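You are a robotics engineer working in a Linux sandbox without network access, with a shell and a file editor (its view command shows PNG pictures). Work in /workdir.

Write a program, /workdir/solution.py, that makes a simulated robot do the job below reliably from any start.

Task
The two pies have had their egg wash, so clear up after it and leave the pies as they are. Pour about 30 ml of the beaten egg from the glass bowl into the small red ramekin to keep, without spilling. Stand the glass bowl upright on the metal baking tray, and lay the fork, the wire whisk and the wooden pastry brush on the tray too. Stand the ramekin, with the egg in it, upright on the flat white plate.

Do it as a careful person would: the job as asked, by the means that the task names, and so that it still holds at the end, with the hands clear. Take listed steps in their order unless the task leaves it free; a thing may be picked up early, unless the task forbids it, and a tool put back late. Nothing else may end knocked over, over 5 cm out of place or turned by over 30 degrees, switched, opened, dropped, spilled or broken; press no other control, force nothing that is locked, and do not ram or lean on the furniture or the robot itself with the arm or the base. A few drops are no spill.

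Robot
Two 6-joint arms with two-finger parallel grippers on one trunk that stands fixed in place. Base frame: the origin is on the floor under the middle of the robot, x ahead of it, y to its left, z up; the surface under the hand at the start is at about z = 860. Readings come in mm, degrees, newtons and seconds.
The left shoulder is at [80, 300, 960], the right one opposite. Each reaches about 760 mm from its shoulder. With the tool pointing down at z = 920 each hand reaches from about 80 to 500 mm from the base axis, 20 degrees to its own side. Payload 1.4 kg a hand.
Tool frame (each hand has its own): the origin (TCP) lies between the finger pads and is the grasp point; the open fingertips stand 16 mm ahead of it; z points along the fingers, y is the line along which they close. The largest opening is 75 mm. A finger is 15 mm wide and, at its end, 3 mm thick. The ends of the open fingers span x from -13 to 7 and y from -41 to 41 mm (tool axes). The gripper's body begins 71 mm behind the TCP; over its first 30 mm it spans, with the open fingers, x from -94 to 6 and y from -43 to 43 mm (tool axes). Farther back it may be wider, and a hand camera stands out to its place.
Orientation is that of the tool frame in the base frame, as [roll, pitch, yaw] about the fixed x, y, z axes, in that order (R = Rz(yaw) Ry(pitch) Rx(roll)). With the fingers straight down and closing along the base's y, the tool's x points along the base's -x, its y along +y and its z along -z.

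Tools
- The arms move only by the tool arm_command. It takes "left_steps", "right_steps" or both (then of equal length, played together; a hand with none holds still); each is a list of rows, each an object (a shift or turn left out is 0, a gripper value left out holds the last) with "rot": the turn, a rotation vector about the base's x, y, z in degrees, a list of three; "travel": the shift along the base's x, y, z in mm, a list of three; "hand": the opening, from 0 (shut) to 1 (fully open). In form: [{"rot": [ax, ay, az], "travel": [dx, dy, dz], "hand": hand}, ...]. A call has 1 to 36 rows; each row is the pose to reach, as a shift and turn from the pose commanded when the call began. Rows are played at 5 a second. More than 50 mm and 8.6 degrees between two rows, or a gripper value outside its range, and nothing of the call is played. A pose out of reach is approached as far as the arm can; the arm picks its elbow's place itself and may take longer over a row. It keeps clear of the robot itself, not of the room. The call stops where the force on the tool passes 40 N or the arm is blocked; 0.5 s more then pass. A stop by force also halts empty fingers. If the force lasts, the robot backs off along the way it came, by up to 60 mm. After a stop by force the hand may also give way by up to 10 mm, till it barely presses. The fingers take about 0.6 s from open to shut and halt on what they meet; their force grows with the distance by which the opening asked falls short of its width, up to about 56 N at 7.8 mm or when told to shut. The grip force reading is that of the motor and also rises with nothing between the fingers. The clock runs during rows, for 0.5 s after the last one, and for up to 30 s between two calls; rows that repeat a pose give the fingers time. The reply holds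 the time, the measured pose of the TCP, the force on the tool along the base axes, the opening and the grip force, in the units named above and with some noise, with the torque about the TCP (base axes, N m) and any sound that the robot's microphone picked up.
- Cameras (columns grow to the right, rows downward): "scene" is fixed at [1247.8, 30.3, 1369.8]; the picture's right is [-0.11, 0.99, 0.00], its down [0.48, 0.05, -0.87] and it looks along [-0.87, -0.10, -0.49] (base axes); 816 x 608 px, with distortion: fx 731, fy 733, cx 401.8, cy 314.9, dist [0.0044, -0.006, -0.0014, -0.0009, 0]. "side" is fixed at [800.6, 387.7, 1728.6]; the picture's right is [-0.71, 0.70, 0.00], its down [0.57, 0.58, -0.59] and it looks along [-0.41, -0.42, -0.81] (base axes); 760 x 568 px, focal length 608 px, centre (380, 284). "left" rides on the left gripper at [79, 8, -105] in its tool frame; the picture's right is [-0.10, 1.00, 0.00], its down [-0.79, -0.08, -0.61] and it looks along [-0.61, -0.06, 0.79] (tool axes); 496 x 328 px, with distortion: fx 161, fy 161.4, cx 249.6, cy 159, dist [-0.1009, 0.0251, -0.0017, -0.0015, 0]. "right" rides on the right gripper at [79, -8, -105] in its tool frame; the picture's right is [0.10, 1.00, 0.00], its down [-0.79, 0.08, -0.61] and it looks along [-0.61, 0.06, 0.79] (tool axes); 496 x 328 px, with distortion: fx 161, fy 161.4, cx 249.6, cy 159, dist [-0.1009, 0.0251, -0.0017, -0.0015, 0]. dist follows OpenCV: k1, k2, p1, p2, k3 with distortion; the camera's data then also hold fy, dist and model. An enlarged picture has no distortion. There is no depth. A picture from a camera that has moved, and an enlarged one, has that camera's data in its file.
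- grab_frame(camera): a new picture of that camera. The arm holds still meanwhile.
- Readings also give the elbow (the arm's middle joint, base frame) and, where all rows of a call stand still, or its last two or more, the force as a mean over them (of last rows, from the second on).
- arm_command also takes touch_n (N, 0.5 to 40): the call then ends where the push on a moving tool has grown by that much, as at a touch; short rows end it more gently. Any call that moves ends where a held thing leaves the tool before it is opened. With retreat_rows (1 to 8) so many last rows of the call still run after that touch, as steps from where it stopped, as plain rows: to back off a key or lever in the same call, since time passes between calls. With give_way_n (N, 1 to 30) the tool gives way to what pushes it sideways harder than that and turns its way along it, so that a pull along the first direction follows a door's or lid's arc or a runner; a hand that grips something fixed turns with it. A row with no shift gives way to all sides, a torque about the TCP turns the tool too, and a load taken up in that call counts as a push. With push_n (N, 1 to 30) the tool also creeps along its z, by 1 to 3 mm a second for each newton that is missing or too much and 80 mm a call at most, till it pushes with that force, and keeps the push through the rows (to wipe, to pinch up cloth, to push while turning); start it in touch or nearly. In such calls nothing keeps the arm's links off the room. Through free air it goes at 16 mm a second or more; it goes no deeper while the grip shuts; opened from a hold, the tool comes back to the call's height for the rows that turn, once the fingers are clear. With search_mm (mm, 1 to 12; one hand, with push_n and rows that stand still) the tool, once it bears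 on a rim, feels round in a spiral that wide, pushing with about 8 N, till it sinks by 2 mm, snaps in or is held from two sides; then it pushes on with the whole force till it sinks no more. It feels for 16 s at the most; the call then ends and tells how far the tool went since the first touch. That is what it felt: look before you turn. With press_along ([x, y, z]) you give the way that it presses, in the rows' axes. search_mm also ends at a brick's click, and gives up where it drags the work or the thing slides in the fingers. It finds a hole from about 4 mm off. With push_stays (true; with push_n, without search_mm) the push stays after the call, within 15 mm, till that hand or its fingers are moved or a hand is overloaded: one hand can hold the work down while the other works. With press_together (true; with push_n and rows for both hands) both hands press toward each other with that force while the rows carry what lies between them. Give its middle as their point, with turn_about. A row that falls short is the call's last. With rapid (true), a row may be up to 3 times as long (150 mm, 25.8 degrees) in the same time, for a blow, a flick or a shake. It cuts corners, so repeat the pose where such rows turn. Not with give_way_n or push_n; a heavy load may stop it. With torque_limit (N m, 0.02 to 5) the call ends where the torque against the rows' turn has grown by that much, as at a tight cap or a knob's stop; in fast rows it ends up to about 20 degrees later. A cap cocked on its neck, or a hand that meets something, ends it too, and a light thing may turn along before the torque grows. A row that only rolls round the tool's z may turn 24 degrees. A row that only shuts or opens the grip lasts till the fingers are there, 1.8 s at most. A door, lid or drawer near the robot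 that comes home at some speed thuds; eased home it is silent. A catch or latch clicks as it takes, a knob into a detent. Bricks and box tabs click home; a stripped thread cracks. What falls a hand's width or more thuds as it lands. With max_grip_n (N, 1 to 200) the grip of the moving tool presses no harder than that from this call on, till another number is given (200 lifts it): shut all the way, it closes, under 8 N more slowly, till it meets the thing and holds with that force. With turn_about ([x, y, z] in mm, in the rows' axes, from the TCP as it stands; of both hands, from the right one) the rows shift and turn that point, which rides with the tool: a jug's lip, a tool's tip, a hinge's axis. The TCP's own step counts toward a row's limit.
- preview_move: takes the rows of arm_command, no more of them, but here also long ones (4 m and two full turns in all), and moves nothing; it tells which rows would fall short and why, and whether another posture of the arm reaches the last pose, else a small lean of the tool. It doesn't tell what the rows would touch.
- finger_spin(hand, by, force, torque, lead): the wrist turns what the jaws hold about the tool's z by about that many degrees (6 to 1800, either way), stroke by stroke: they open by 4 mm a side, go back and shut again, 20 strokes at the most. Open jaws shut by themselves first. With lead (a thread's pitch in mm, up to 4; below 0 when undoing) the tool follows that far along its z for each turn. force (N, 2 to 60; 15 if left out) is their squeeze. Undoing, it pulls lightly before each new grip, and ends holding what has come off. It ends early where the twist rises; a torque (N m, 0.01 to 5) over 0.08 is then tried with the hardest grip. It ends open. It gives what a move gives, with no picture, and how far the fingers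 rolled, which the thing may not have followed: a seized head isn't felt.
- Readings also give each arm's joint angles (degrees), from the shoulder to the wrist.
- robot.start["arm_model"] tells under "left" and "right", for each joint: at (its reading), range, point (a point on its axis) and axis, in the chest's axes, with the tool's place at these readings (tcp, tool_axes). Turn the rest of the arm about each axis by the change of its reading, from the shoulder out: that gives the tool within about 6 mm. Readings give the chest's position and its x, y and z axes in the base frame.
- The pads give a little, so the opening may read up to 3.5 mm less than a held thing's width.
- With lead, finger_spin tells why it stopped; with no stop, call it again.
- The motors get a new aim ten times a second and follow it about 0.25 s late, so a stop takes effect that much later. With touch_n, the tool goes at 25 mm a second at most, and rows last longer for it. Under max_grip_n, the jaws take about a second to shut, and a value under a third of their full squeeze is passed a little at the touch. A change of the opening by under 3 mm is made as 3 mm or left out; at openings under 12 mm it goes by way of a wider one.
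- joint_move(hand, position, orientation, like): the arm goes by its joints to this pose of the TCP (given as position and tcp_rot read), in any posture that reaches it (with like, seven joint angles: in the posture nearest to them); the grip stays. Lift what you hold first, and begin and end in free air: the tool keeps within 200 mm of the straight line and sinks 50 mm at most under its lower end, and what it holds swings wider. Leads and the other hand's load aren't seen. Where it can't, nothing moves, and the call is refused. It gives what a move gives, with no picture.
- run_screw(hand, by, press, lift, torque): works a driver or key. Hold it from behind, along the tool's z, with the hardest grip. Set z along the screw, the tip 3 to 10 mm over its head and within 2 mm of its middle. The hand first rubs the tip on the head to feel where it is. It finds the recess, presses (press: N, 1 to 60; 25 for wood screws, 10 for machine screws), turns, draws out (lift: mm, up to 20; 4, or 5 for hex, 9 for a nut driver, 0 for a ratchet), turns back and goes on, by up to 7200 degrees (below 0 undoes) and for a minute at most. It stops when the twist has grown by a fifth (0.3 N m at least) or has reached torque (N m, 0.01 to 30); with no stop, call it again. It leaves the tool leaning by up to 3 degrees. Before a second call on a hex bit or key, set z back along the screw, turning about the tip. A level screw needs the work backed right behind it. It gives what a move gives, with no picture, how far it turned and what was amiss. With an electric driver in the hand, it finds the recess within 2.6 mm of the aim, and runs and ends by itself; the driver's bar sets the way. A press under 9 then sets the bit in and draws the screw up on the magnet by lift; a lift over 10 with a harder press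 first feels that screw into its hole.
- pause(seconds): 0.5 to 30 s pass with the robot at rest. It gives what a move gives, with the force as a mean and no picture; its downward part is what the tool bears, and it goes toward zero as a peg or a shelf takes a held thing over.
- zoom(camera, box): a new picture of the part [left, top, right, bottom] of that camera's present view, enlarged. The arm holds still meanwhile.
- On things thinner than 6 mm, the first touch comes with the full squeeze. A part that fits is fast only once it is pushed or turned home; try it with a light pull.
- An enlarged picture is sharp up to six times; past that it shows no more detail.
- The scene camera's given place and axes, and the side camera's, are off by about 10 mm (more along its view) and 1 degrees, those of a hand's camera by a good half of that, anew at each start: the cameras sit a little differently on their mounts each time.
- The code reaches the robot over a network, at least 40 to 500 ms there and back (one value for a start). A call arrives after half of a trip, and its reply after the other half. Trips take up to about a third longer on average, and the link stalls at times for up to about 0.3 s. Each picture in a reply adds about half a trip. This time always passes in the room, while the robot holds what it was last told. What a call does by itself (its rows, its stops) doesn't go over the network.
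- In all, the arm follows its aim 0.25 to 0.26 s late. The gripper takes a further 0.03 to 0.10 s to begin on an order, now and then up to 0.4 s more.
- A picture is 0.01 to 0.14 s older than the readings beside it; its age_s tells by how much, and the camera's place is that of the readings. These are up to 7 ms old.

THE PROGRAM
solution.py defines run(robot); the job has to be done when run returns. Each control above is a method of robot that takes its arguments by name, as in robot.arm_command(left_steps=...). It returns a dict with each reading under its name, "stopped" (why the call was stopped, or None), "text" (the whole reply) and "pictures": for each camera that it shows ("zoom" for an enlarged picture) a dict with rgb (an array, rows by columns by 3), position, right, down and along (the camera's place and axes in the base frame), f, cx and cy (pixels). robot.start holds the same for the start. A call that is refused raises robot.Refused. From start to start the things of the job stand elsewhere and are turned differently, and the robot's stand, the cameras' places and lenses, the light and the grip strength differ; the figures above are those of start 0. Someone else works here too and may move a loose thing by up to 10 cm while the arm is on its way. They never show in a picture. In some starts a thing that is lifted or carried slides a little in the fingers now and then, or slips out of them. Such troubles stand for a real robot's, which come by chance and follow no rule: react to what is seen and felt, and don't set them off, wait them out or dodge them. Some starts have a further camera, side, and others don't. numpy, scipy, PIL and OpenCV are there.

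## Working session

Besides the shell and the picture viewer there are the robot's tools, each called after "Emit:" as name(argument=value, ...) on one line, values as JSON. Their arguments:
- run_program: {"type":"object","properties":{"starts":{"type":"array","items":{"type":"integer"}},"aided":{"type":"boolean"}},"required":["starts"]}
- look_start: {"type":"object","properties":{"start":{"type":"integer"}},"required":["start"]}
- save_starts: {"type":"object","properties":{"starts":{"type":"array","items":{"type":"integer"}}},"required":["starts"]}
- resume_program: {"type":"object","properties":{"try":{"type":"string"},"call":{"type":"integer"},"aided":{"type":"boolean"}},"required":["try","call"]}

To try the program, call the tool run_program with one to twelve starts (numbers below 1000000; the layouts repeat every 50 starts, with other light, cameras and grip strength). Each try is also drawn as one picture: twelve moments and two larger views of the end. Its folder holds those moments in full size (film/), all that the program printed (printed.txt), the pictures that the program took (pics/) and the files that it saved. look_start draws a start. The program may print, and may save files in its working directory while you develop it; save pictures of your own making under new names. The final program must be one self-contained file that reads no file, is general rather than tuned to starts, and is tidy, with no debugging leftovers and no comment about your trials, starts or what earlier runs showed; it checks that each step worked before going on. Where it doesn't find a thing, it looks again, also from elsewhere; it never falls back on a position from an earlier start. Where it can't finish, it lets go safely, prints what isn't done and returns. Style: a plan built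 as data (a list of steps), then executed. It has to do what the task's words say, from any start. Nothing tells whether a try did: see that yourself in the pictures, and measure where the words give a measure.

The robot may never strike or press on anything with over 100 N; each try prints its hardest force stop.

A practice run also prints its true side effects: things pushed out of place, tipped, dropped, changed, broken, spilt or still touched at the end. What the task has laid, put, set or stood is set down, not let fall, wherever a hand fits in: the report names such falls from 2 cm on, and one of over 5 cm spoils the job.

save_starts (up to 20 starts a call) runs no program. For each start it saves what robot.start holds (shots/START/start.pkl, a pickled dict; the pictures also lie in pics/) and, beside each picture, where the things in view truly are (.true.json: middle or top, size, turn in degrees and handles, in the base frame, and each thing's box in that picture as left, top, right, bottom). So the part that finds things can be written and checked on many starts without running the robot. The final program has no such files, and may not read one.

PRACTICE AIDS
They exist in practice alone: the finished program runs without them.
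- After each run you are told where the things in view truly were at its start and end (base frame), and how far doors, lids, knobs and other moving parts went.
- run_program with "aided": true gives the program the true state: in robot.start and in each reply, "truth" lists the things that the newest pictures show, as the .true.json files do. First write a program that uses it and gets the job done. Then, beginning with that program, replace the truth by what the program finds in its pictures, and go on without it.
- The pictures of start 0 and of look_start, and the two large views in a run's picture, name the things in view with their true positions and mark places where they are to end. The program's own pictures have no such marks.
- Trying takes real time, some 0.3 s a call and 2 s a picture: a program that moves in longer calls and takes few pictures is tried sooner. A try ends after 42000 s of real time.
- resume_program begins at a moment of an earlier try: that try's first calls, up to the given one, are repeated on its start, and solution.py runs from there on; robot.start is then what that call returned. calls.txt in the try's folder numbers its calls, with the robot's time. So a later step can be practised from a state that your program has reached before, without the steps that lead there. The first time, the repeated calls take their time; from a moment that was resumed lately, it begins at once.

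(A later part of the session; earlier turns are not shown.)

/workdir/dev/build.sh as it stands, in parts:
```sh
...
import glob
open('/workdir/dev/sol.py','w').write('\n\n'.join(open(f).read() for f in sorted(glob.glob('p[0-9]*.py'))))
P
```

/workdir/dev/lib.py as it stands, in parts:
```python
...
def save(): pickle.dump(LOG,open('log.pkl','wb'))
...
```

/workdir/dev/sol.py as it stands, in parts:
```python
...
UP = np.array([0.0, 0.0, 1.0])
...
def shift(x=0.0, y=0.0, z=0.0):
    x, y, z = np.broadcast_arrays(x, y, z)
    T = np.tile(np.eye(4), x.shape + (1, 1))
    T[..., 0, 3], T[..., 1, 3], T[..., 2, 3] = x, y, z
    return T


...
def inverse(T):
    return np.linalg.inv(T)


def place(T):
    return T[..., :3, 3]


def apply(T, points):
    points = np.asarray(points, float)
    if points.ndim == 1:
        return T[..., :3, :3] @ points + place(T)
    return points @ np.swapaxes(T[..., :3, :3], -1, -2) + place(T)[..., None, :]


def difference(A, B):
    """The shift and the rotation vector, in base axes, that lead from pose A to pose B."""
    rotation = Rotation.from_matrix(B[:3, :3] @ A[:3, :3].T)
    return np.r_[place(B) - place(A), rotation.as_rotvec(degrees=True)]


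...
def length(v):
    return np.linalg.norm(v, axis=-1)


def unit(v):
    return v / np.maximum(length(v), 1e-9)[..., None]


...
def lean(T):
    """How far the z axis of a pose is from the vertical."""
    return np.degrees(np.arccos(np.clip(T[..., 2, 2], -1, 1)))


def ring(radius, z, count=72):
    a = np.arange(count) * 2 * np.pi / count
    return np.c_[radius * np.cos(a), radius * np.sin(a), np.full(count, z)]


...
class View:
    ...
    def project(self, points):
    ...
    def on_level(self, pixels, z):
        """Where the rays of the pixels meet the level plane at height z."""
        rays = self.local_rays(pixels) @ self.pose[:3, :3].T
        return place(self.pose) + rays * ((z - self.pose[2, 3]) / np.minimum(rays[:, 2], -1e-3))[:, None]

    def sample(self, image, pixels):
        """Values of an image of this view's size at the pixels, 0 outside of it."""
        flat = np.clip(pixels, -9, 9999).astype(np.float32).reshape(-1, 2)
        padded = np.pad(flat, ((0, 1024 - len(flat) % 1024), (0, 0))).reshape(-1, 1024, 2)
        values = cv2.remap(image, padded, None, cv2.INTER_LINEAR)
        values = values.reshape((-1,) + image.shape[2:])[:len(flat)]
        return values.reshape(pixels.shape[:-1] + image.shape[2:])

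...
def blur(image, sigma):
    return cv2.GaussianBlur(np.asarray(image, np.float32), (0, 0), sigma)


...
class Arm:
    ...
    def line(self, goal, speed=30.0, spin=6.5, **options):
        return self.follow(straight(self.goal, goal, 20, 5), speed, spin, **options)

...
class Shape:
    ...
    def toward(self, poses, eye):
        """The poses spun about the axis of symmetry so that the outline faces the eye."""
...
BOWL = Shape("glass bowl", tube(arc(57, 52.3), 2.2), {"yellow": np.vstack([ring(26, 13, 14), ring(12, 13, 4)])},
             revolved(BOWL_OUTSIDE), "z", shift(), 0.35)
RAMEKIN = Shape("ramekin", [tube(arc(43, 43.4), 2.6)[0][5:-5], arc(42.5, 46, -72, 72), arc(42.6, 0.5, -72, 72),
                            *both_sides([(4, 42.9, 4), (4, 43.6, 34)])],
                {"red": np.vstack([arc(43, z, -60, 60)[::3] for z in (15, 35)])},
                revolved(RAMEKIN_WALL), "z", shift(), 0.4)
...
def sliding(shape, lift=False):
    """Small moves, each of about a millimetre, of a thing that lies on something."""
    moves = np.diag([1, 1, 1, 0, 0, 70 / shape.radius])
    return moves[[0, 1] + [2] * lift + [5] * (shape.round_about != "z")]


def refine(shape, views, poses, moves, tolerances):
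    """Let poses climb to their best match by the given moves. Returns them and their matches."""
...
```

View /workdir/runs/012_start0/film.png

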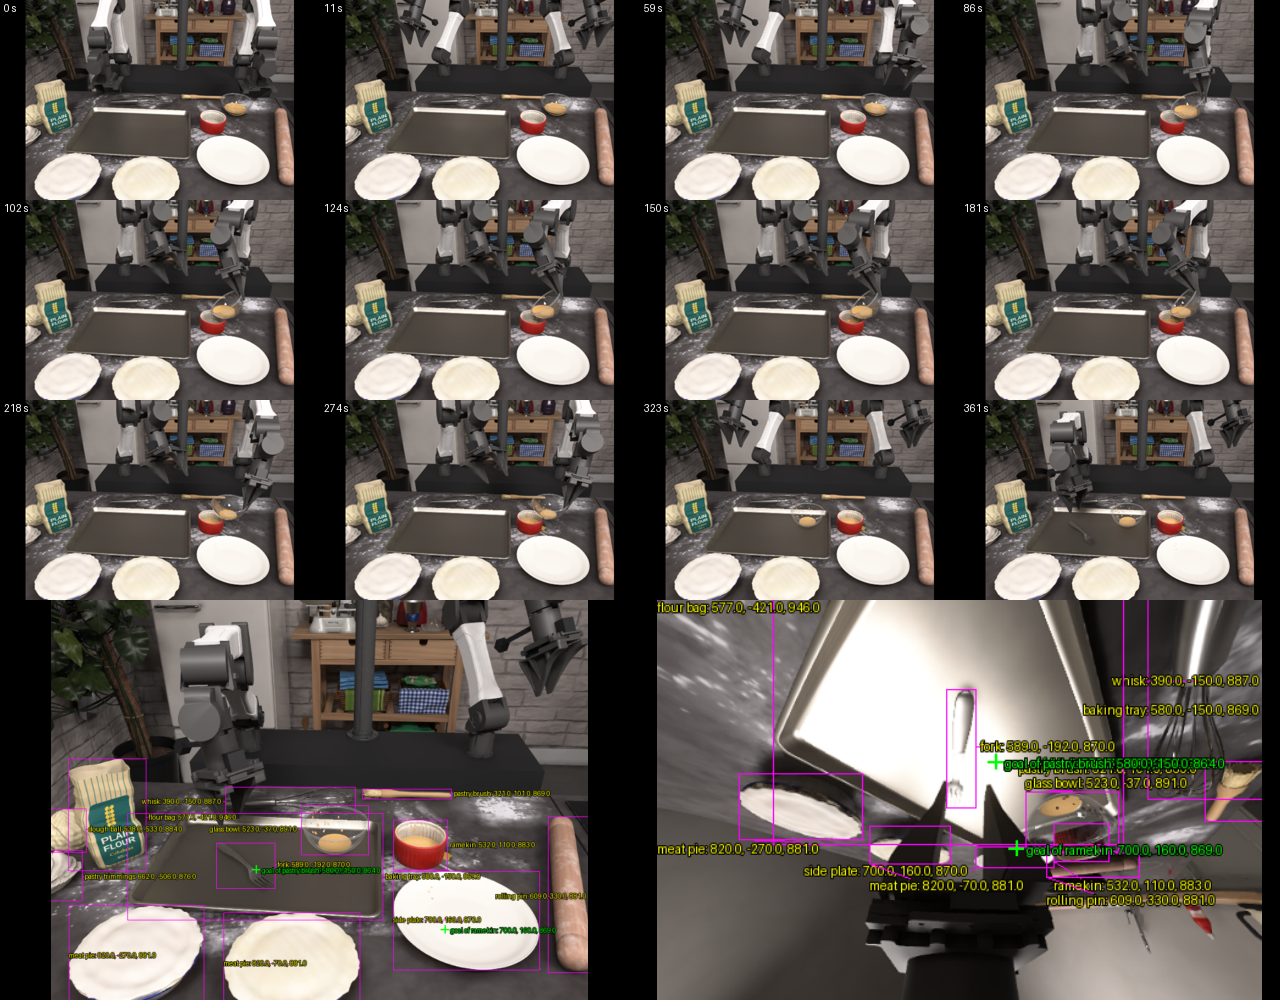

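```bash
cd /workdir && cat > dev/t_pourview.py <<'P'
import sys,pickle; sys.path.insert(0,'/workdir/dev')
from sol import *
S=[s for s in pickle.load(open(sys.argv[1]+'/save.pkl','rb')) if s[0]=='pour']
tags=[int(x) for x in sys.argv[2].split(',')]
which=int(sys.argv[3]) if len(sys.argv)>3 else 4
rows=[]
for s in S:
    if s[1] in tags:
        vs=list(s[which])+([s[8][which-4]] if s[8] else [])
        ims=[cv2.resize(v.rgb,(400,280),interpolation=cv2.INTER_AREA) for v in vs]
        r=np.hstack(ims);cv2.putText(r,str(s[1]),(5,25),0,0.9,(0,255,0),2);rows.append(r)
cv2.imwrite('view/pour.png',np.vstack(rows)[...,::-1])
P
python3 dev/t_pourview.py runs/012_start0 0,47,-47,51,-55
```

```text
(no output)
```

View /workdir/view/pour.png

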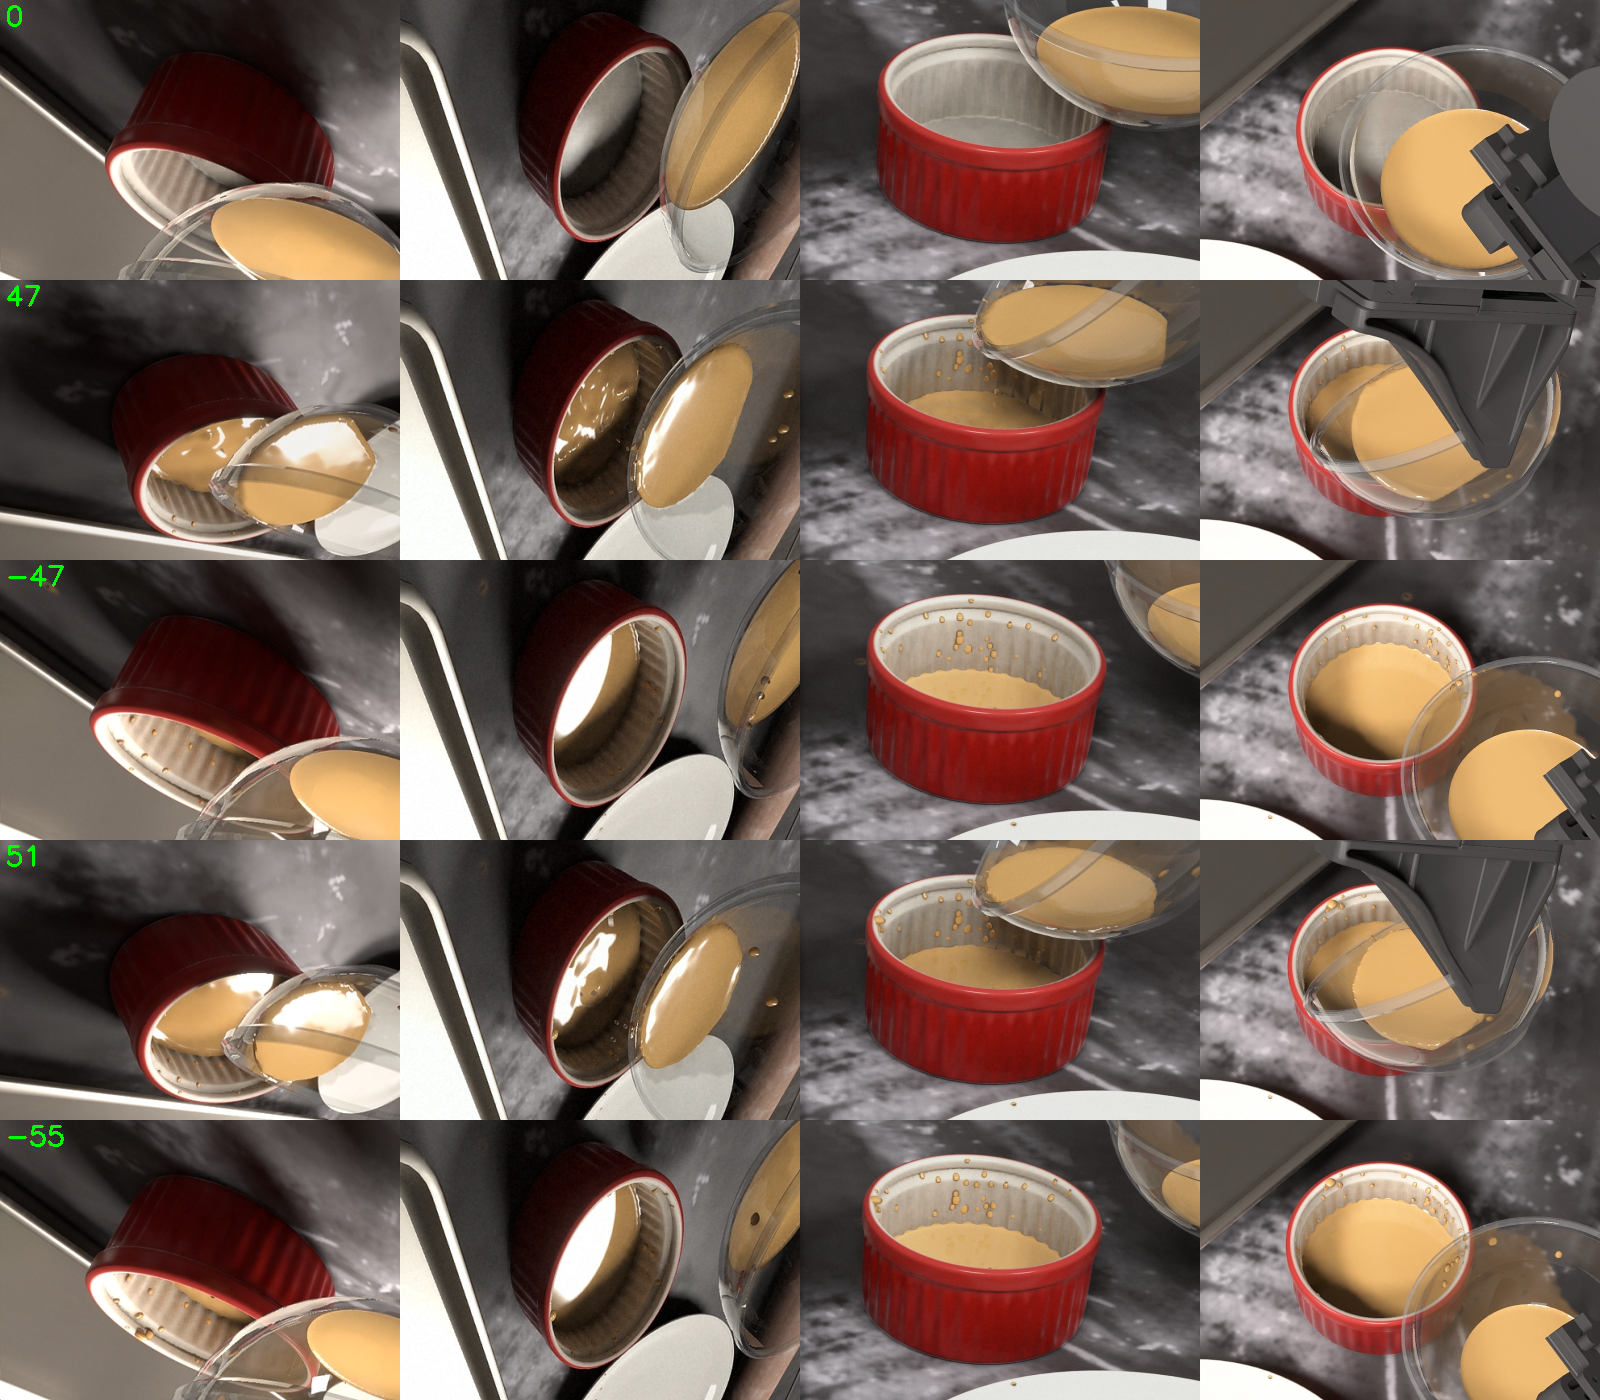

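```bash
cd /workdir && python3 dev/t_pourview.py runs/012_start0 30,39,43,-43,-63 && ls runs/012_start0 runs/012_start0/film
```

```text
runs/012_start0:
calls.txt
film
film.png
notes.txt
pics
printed.txt
rec.pkl
save.pkl
solution.py

runs/012_start0/film:
00_0s.png
01_11s.png
02_59s.png
03_86s.png
04_102s.png
05_124s.png
06_150s.png
07_181s.png
08_218s.png
09_274s.png
10_323s.png
11_361s.png
```

View /workdir/view/pour.png

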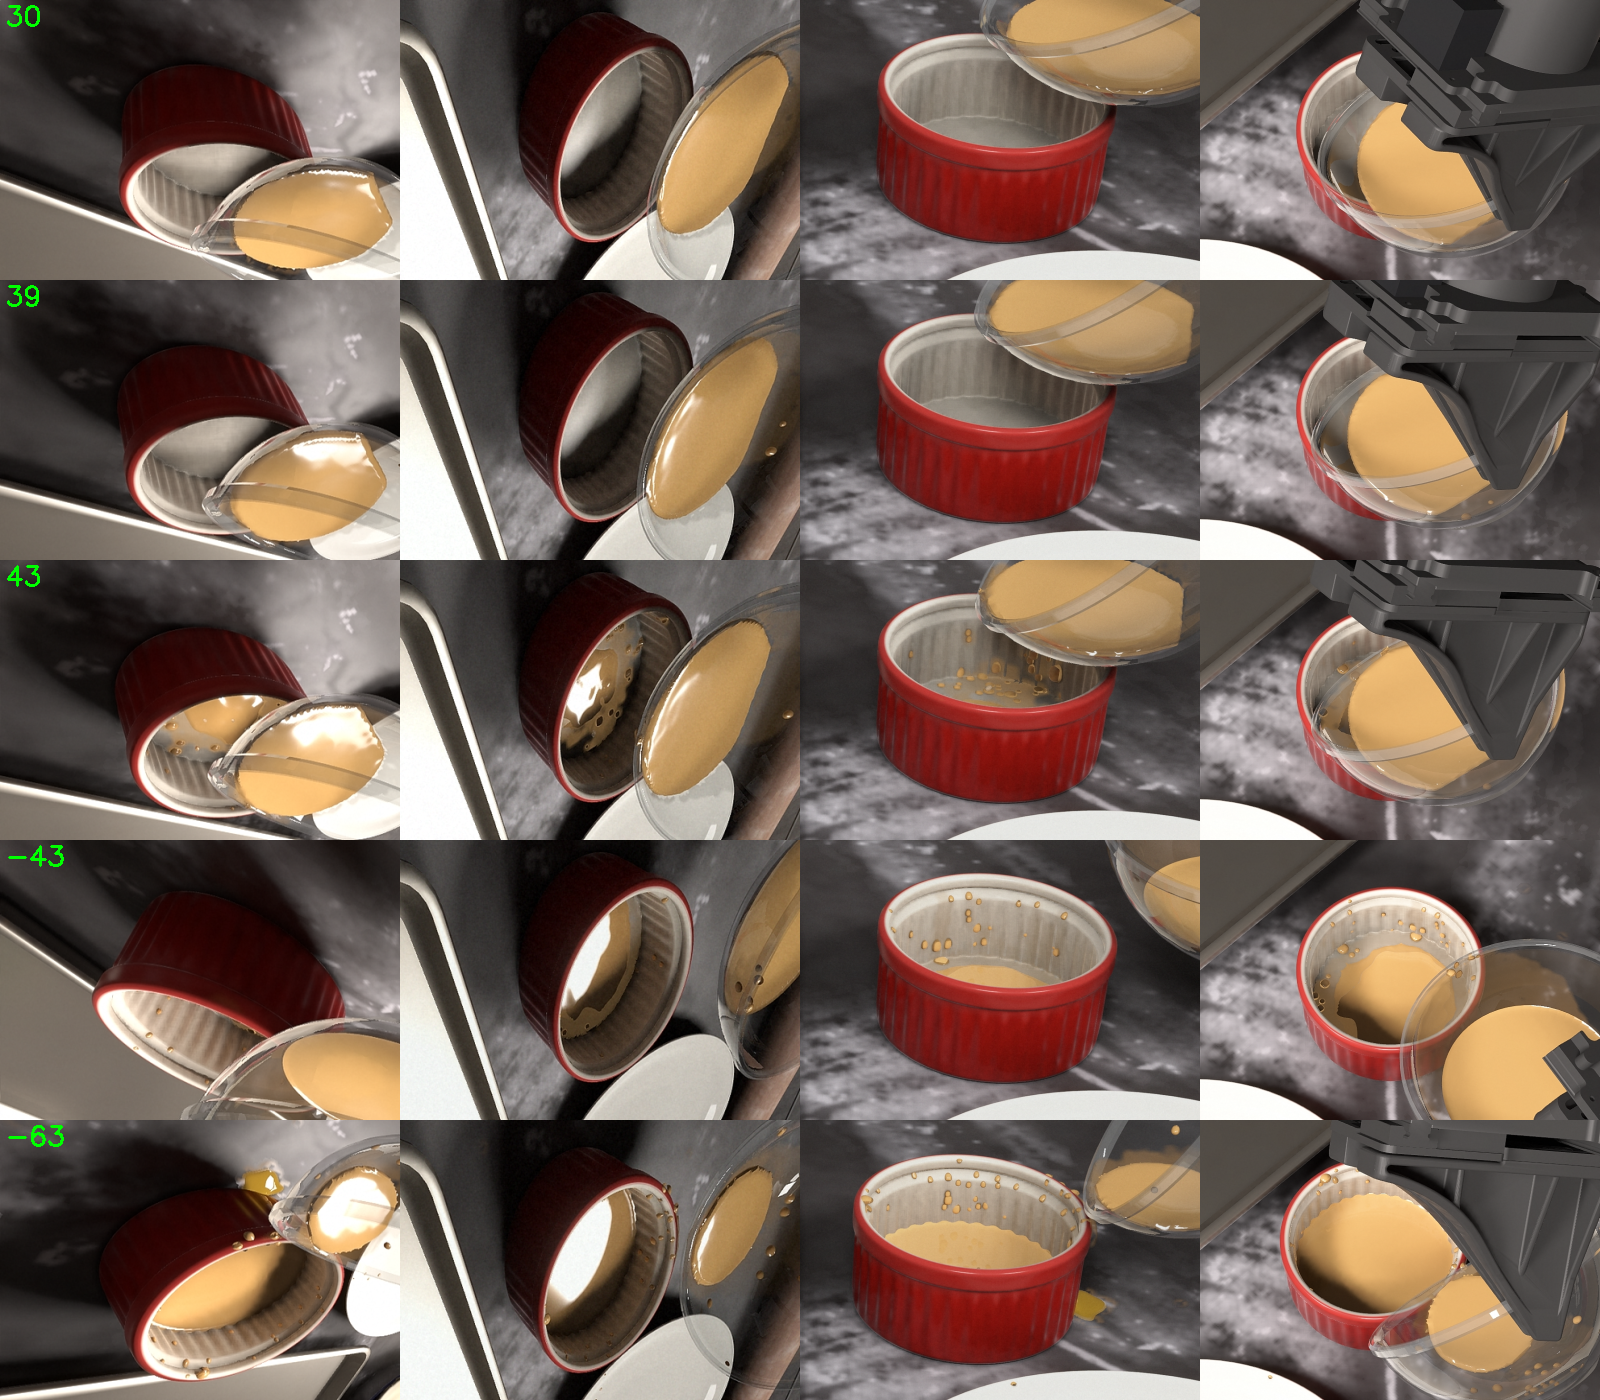

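```bash
cd /workdir && python3 dev/t_pourview.py runs/012_start0 0,-43,-47,-51,-55 5; cat dev/t_level.py; cat dev/t_bowl2.py
```

```text
from t_find import *
P='../runs/008_start0/pics/%03d_zoom.png'
def sv(i,c): v=loadview(P%i); v.pose=nudged(v.pose,c); return v
o=pickle.load(open('../runs/009_start0/model.pkl','rb'))
A,hv,sc,_,W=pickle.load(open('../runs/007_start0/cal.pkl','rb'))
es=o['ramekin'][3][0].at(nudged(sc.given_pose,SC0)); ed=o['ramekin'][3][1]; ed.pose=nudged(ed.pose,SD0)
eh=o['ramekin'][2][1];eh.pose=W@eh.pose
fs,fd=sv(152,SC0),sv(154,SD0)
fr=loadview(P%153);R=A[1];fr.pose=W@R.true_pose(fr.pose@inverse(R.mount))@R.camera_mount()
ims=[]
RING=Shape('r',[arc(42.7,46)],{},RAMEKIN.body,'z',shift(),0)
for v in (es,ed,eh,fs,fd,fr):
    T,s=refine(RAMEKIN,[v],shift(530,120,860)[None],sliding(RAMEKIN,True),[2,1,.5,.25]);T=T[0]
    # sub-pixel white/red ring
    red=np.log(blur(v.rgb,.6)+10);red=red[...,0]-red[...,1]
    a=np.arange(0,360,4.);d=np.c_[np.cos(np.radians(a)),np.sin(np.radians(a)),0*a];rs=np.arange(39,46,.05)
    F=RAMEKIN.toward(T,place(v.pose));pts=apply(F,d[:,None]*rs[:,None]+[0,0,46]);val=v.sample(red,v.project(pts))
    px=v.project(pts[np.arange(len(a)),(val>.4).argmax(1)])
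    q=v.on_level(px,906)[:,:2];r=optimize.least_squares(lambda p:length(q-p[:2])-p[2],[530,120,42],loss='soft_l1',f_scale=.2)
    e=place(v.pose)-place(T);print(place(T),s,'ring',r.x,np.abs(r.fun).mean().round(2),'el',np.degrees(np.arcsin(unit(e)[2])).round(),length(e).round())
    F=RAMEKIN.toward(shift(*r.x[:2],860),place(v.pose))
    aa,z=np.meshgrid(np.radians(np.arange(80,280,.3)),np.arange(46,-4,-1/7))
    im=np.ascontiguousarray(v.sample(bgr(v),v.project(apply(F,np.dstack([39.5*np.cos(aa),39.5*np.sin(aa),z])))))
    for zz in range(0,46,5):
        for u in range(0,660,30): cv2.line(im,(u,(46-zz)*7),(u+4,(46-zz)*7),(255,0,0))
        cv2.putText(im,str(zz),(2,(46-zz)*7),0,.4,(0,255,0))
    ims.append(im)
mont(ims,'../view/m.jpg',3,660)
from t_find import *
o=pickle.load(open('../runs/009_start0/model.pkl','rb'))
A,hv,sc,_,W=pickle.load(open('../runs/007_start0/cal.pkl','rb'))
print(truth(0)['glass bowl'],truth(8)['glass bowl']['size'],truth(24)['glass bowl']['size'],truth(0)['ramekin']['size'])
es=o['glass bowl'][3][0].at(nudged(sc.given_pose,SC0)); ed=o['glass bowl'][3][1]; ed.pose=nudged(ed.pose,SD0)
B=Shape('b',[arc(57.5,52.5),arc(53.7,53)],{},BOWL.body,'z',shift(),0)
T,s=refine(B,[ed],shift(419,221,860)[None],sliding(B),[1,.5,.25]);T=T[0];print(place(T),s)
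ims=[]
for v,k in ((es,1.2),(ed,2.4)):
    im=cv2.resize(bgr(v,.8),None,fx=k,fy=k,interpolation=cv2.INTER_CUBIC);draw(im,v,B,T,k=k)
    dots(im,v.project(apply(T,arc(40.3,20.4))),(255,0,0),k)
    u=v.project(place(T)+UP*40)*k;ims.append(cv2.getRectSubPix(im,(960,940),tuple(map(float,u))))
mont(ims,'../view/m.jpg',2,960)
```

View /workdir/view/pour.png

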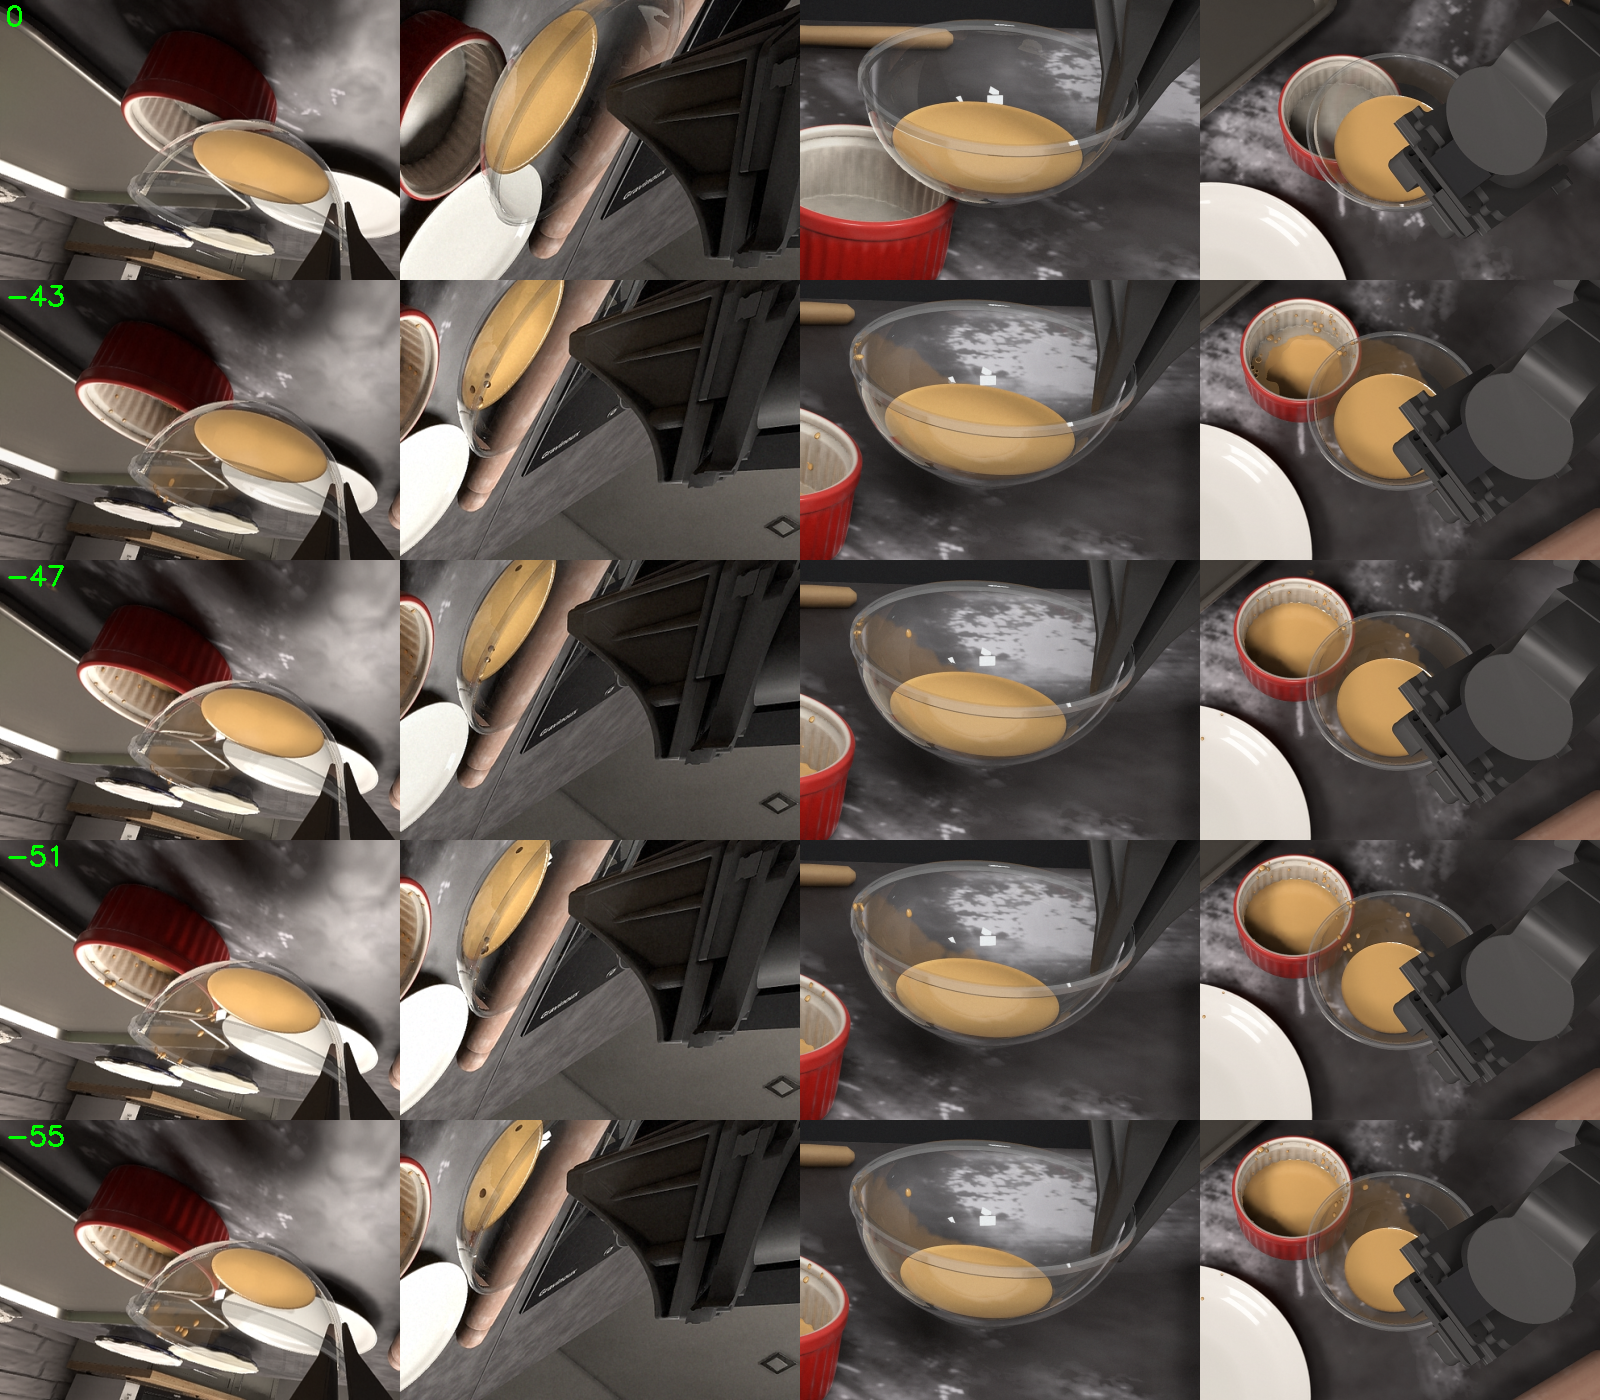

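```bash
cd /workdir && cat > dev/t_vol.py <<'P'
import sys,pickle; sys.path.insert(0,'/workdir/dev')
from sol import *
np.set_printoptions(suppress=True,precision=2,linewidth=200)
S=[s for s in pickle.load(open(sys.argv[1]+'/save.pkl','rb')) if s[0]=='pour']
def yel(v):
    r,g,b=np.moveaxis(blur(v.rgb,.6),-1,0);return (r-b).astype(np.float32)
def disc(v,c):
    y=yel(v);a=np.radians(np.arange(0,360,2.));d=np.c_[np.cos(a),np.sin(a),0*a];rs=np.arange(15,55,.1)
    for it in range(2):
        pts=c+d[:,None]*rs[:,None];val=v.sample(y,v.project(pts));g=-ndimage.gaussian_filter1d(val,4,axis=1,order=1)
        q=pts[np.arange(len(a)),g.argmax(1)]
        r=optimize.least_squares(lambda p:length(q[:,:2]-p[:2])-p[2],[*c[:2],np.median(length(q-c))],loss='cauchy',f_scale=.3);c=np.r_[r.x[:2],c[2]]
    return c,r.x[2],np.median(np.abs(r.fun))
ims=[];un=[]
for s in S:
    if s[1]>0 or s[1]<-55: continue
    v=s[5][2];P=s[3]
    eye=place(v.pose);ray=unit(place(P)-eye);rt=unit(np.cross(ray,UP));up=np.cross(rt,ray)
    moves=np.array([[*rt,0,0,0],[*up,0,0,0],[0,0,0,1,0,0],[0,0,0,0,1,0]])
    T,m=refine(BOWL,[v],P[None],moves,[2,1,.5,.25]);T=T[0]
    best=None
    for z in np.arange(8,26,1.):
        c,r,e=disc(v,apply(T,[0,0,z]));o=apply(inverse(T),c)
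        k=(c-apply(T,[0,0,z]))@unit(ray*[1,1,0])
        if best is None or abs(k)<abs(best[0]): best=(k,z,r,e,o,c)
    k,z,r,e,o,c=best;el=np.arcsin(-ray[2]);z+=k*np.tan(el)
    print(s[1],'rim',m,difference(P,T),'lean',lean(T).round(1),'z %.2f r %.2f'%(z,r),'e %.2f'%e,o,np.degrees(el).round())
    im=v.rgb.copy()
    for p in np.vstack([v.project(c+ring(r,0)),v.project(apply(T,ring(57,52.3)))]): cv2.circle(im,tuple(np.round(p).astype(int)),1,(0,255,0))
    ims.append(cv2.resize(im,(400,300)))
    v=s[4][2]
    T,m=refine(RAMEKIN,[v],s[2][None],sliding(RAMEKIN),[2,1,.5,.25]);T=T[0]
    red=np.log(blur(v.rgb,.6)+10);red=red[...,0]-red[...,1]
    a=np.arange(0,360,4.);d=np.c_[np.cos(np.radians(a)),np.sin(np.radians(a)),0*a];rs=np.arange(39,46,.05)
    F=RAMEKIN.toward(T,place(v.pose));pts=apply(F,d[:,None]*rs[:,None]+[0,0,46]);val=v.sample(red,v.project(pts))
    px=v.project(pts[np.arange(len(a)),(val>.4).argmax(1)])
    q=v.on_level(px,906)[:,:2];rr=optimize.least_squares(lambda p:length(q-p[:2])-p[2],[*place(T)[:2],42],loss='soft_l1',f_scale=.2)
    F=RAMEKIN.toward(shift(*rr.x[:2],860),place(v.pose))
    aa,z=np.meshgrid(np.radians(np.arange(120,240,.3)),np.arange(26,-4,-1/10))
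    px=v.project(apply(F,np.dstack([39.5*np.cos(aa),39.5*np.sin(aa),z])))
    im=np.ascontiguousarray(v.sample(v.rgb,px));y=v.sample(yel(v),px)
    g=ndimage.gaussian_filter1d(y,3,axis=0,order=1)[:220,100:300];print('   ramekin',rr.x,'level',np.percentile(z[g.argmax(0),0],[10,50,90]))
    for zz in range(0,26,5):
        for u in range(0,400,30): cv2.line(im,(u,(26-zz)*10),(u+4,(26-zz)*10),(0,0,255))
        cv2.putText(im,str(zz),(2,(26-zz)*10),0,.4,(0,255,0))
    un.append(im)
cv2.imwrite('view/m.png',np.vstack([np.hstack(ims),np.hstack(un)])[...,::-1])
P
python3 dev/t_vol.py runs/012_start0
```

```text
0 rim [0.5] [ 0.63  3.64  0.27  1.   -0.75 -0.01] lean 2.2 z 18.79 r 40.51 e 0.01 [ 0.3  -0.88 19.04] 32.0
   ramekin [525.52 125.58  40.9 ] level [ 7.28 15.6  23.8 ]
-43 rim [0.53] [ 0.45  1.5  -0.05  1.25 -0.69 -0.01] lean 2.6 z 17.94 r 39.81 e 0.01 [-0.02 -1.28 18.05] 32.0
   ramekin [523.94 127.08  42.58] level [ 6.1  14.25 22.71]
-47 rim [0.53] [ 0.34  1.72  0.21  1.5  -0.5  -0.01] lean 2.8 z 15.09 r 37.26 e 0.06 [-0.27 -1.35 15.05] 32.0
   ramekin [525.11 122.89  42.55] level [ 9.8  10.55 21.21]
-51 rim [0.53] [ 0.44  1.7   0.05  1.56 -0.44 -0.01] lean 2.7 z 12.73 r 34.60 e 0.01 [ 0.3  -1.41 13.06] 32.0
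   ramekin [525.35 121.28  42.51] level [11.9  12.55 21.21]
-55 rim [0.54] [ 0.49  2.01  0.11  1.44 -0.44 -0.01] lean 2.4 z 10.70 r 32.00 e 0.01 [ 0.36 -1.38 11.06] 32.0
   ramekin [525.49 121.28  42.42] level [13.4 14.1 21.5]
```

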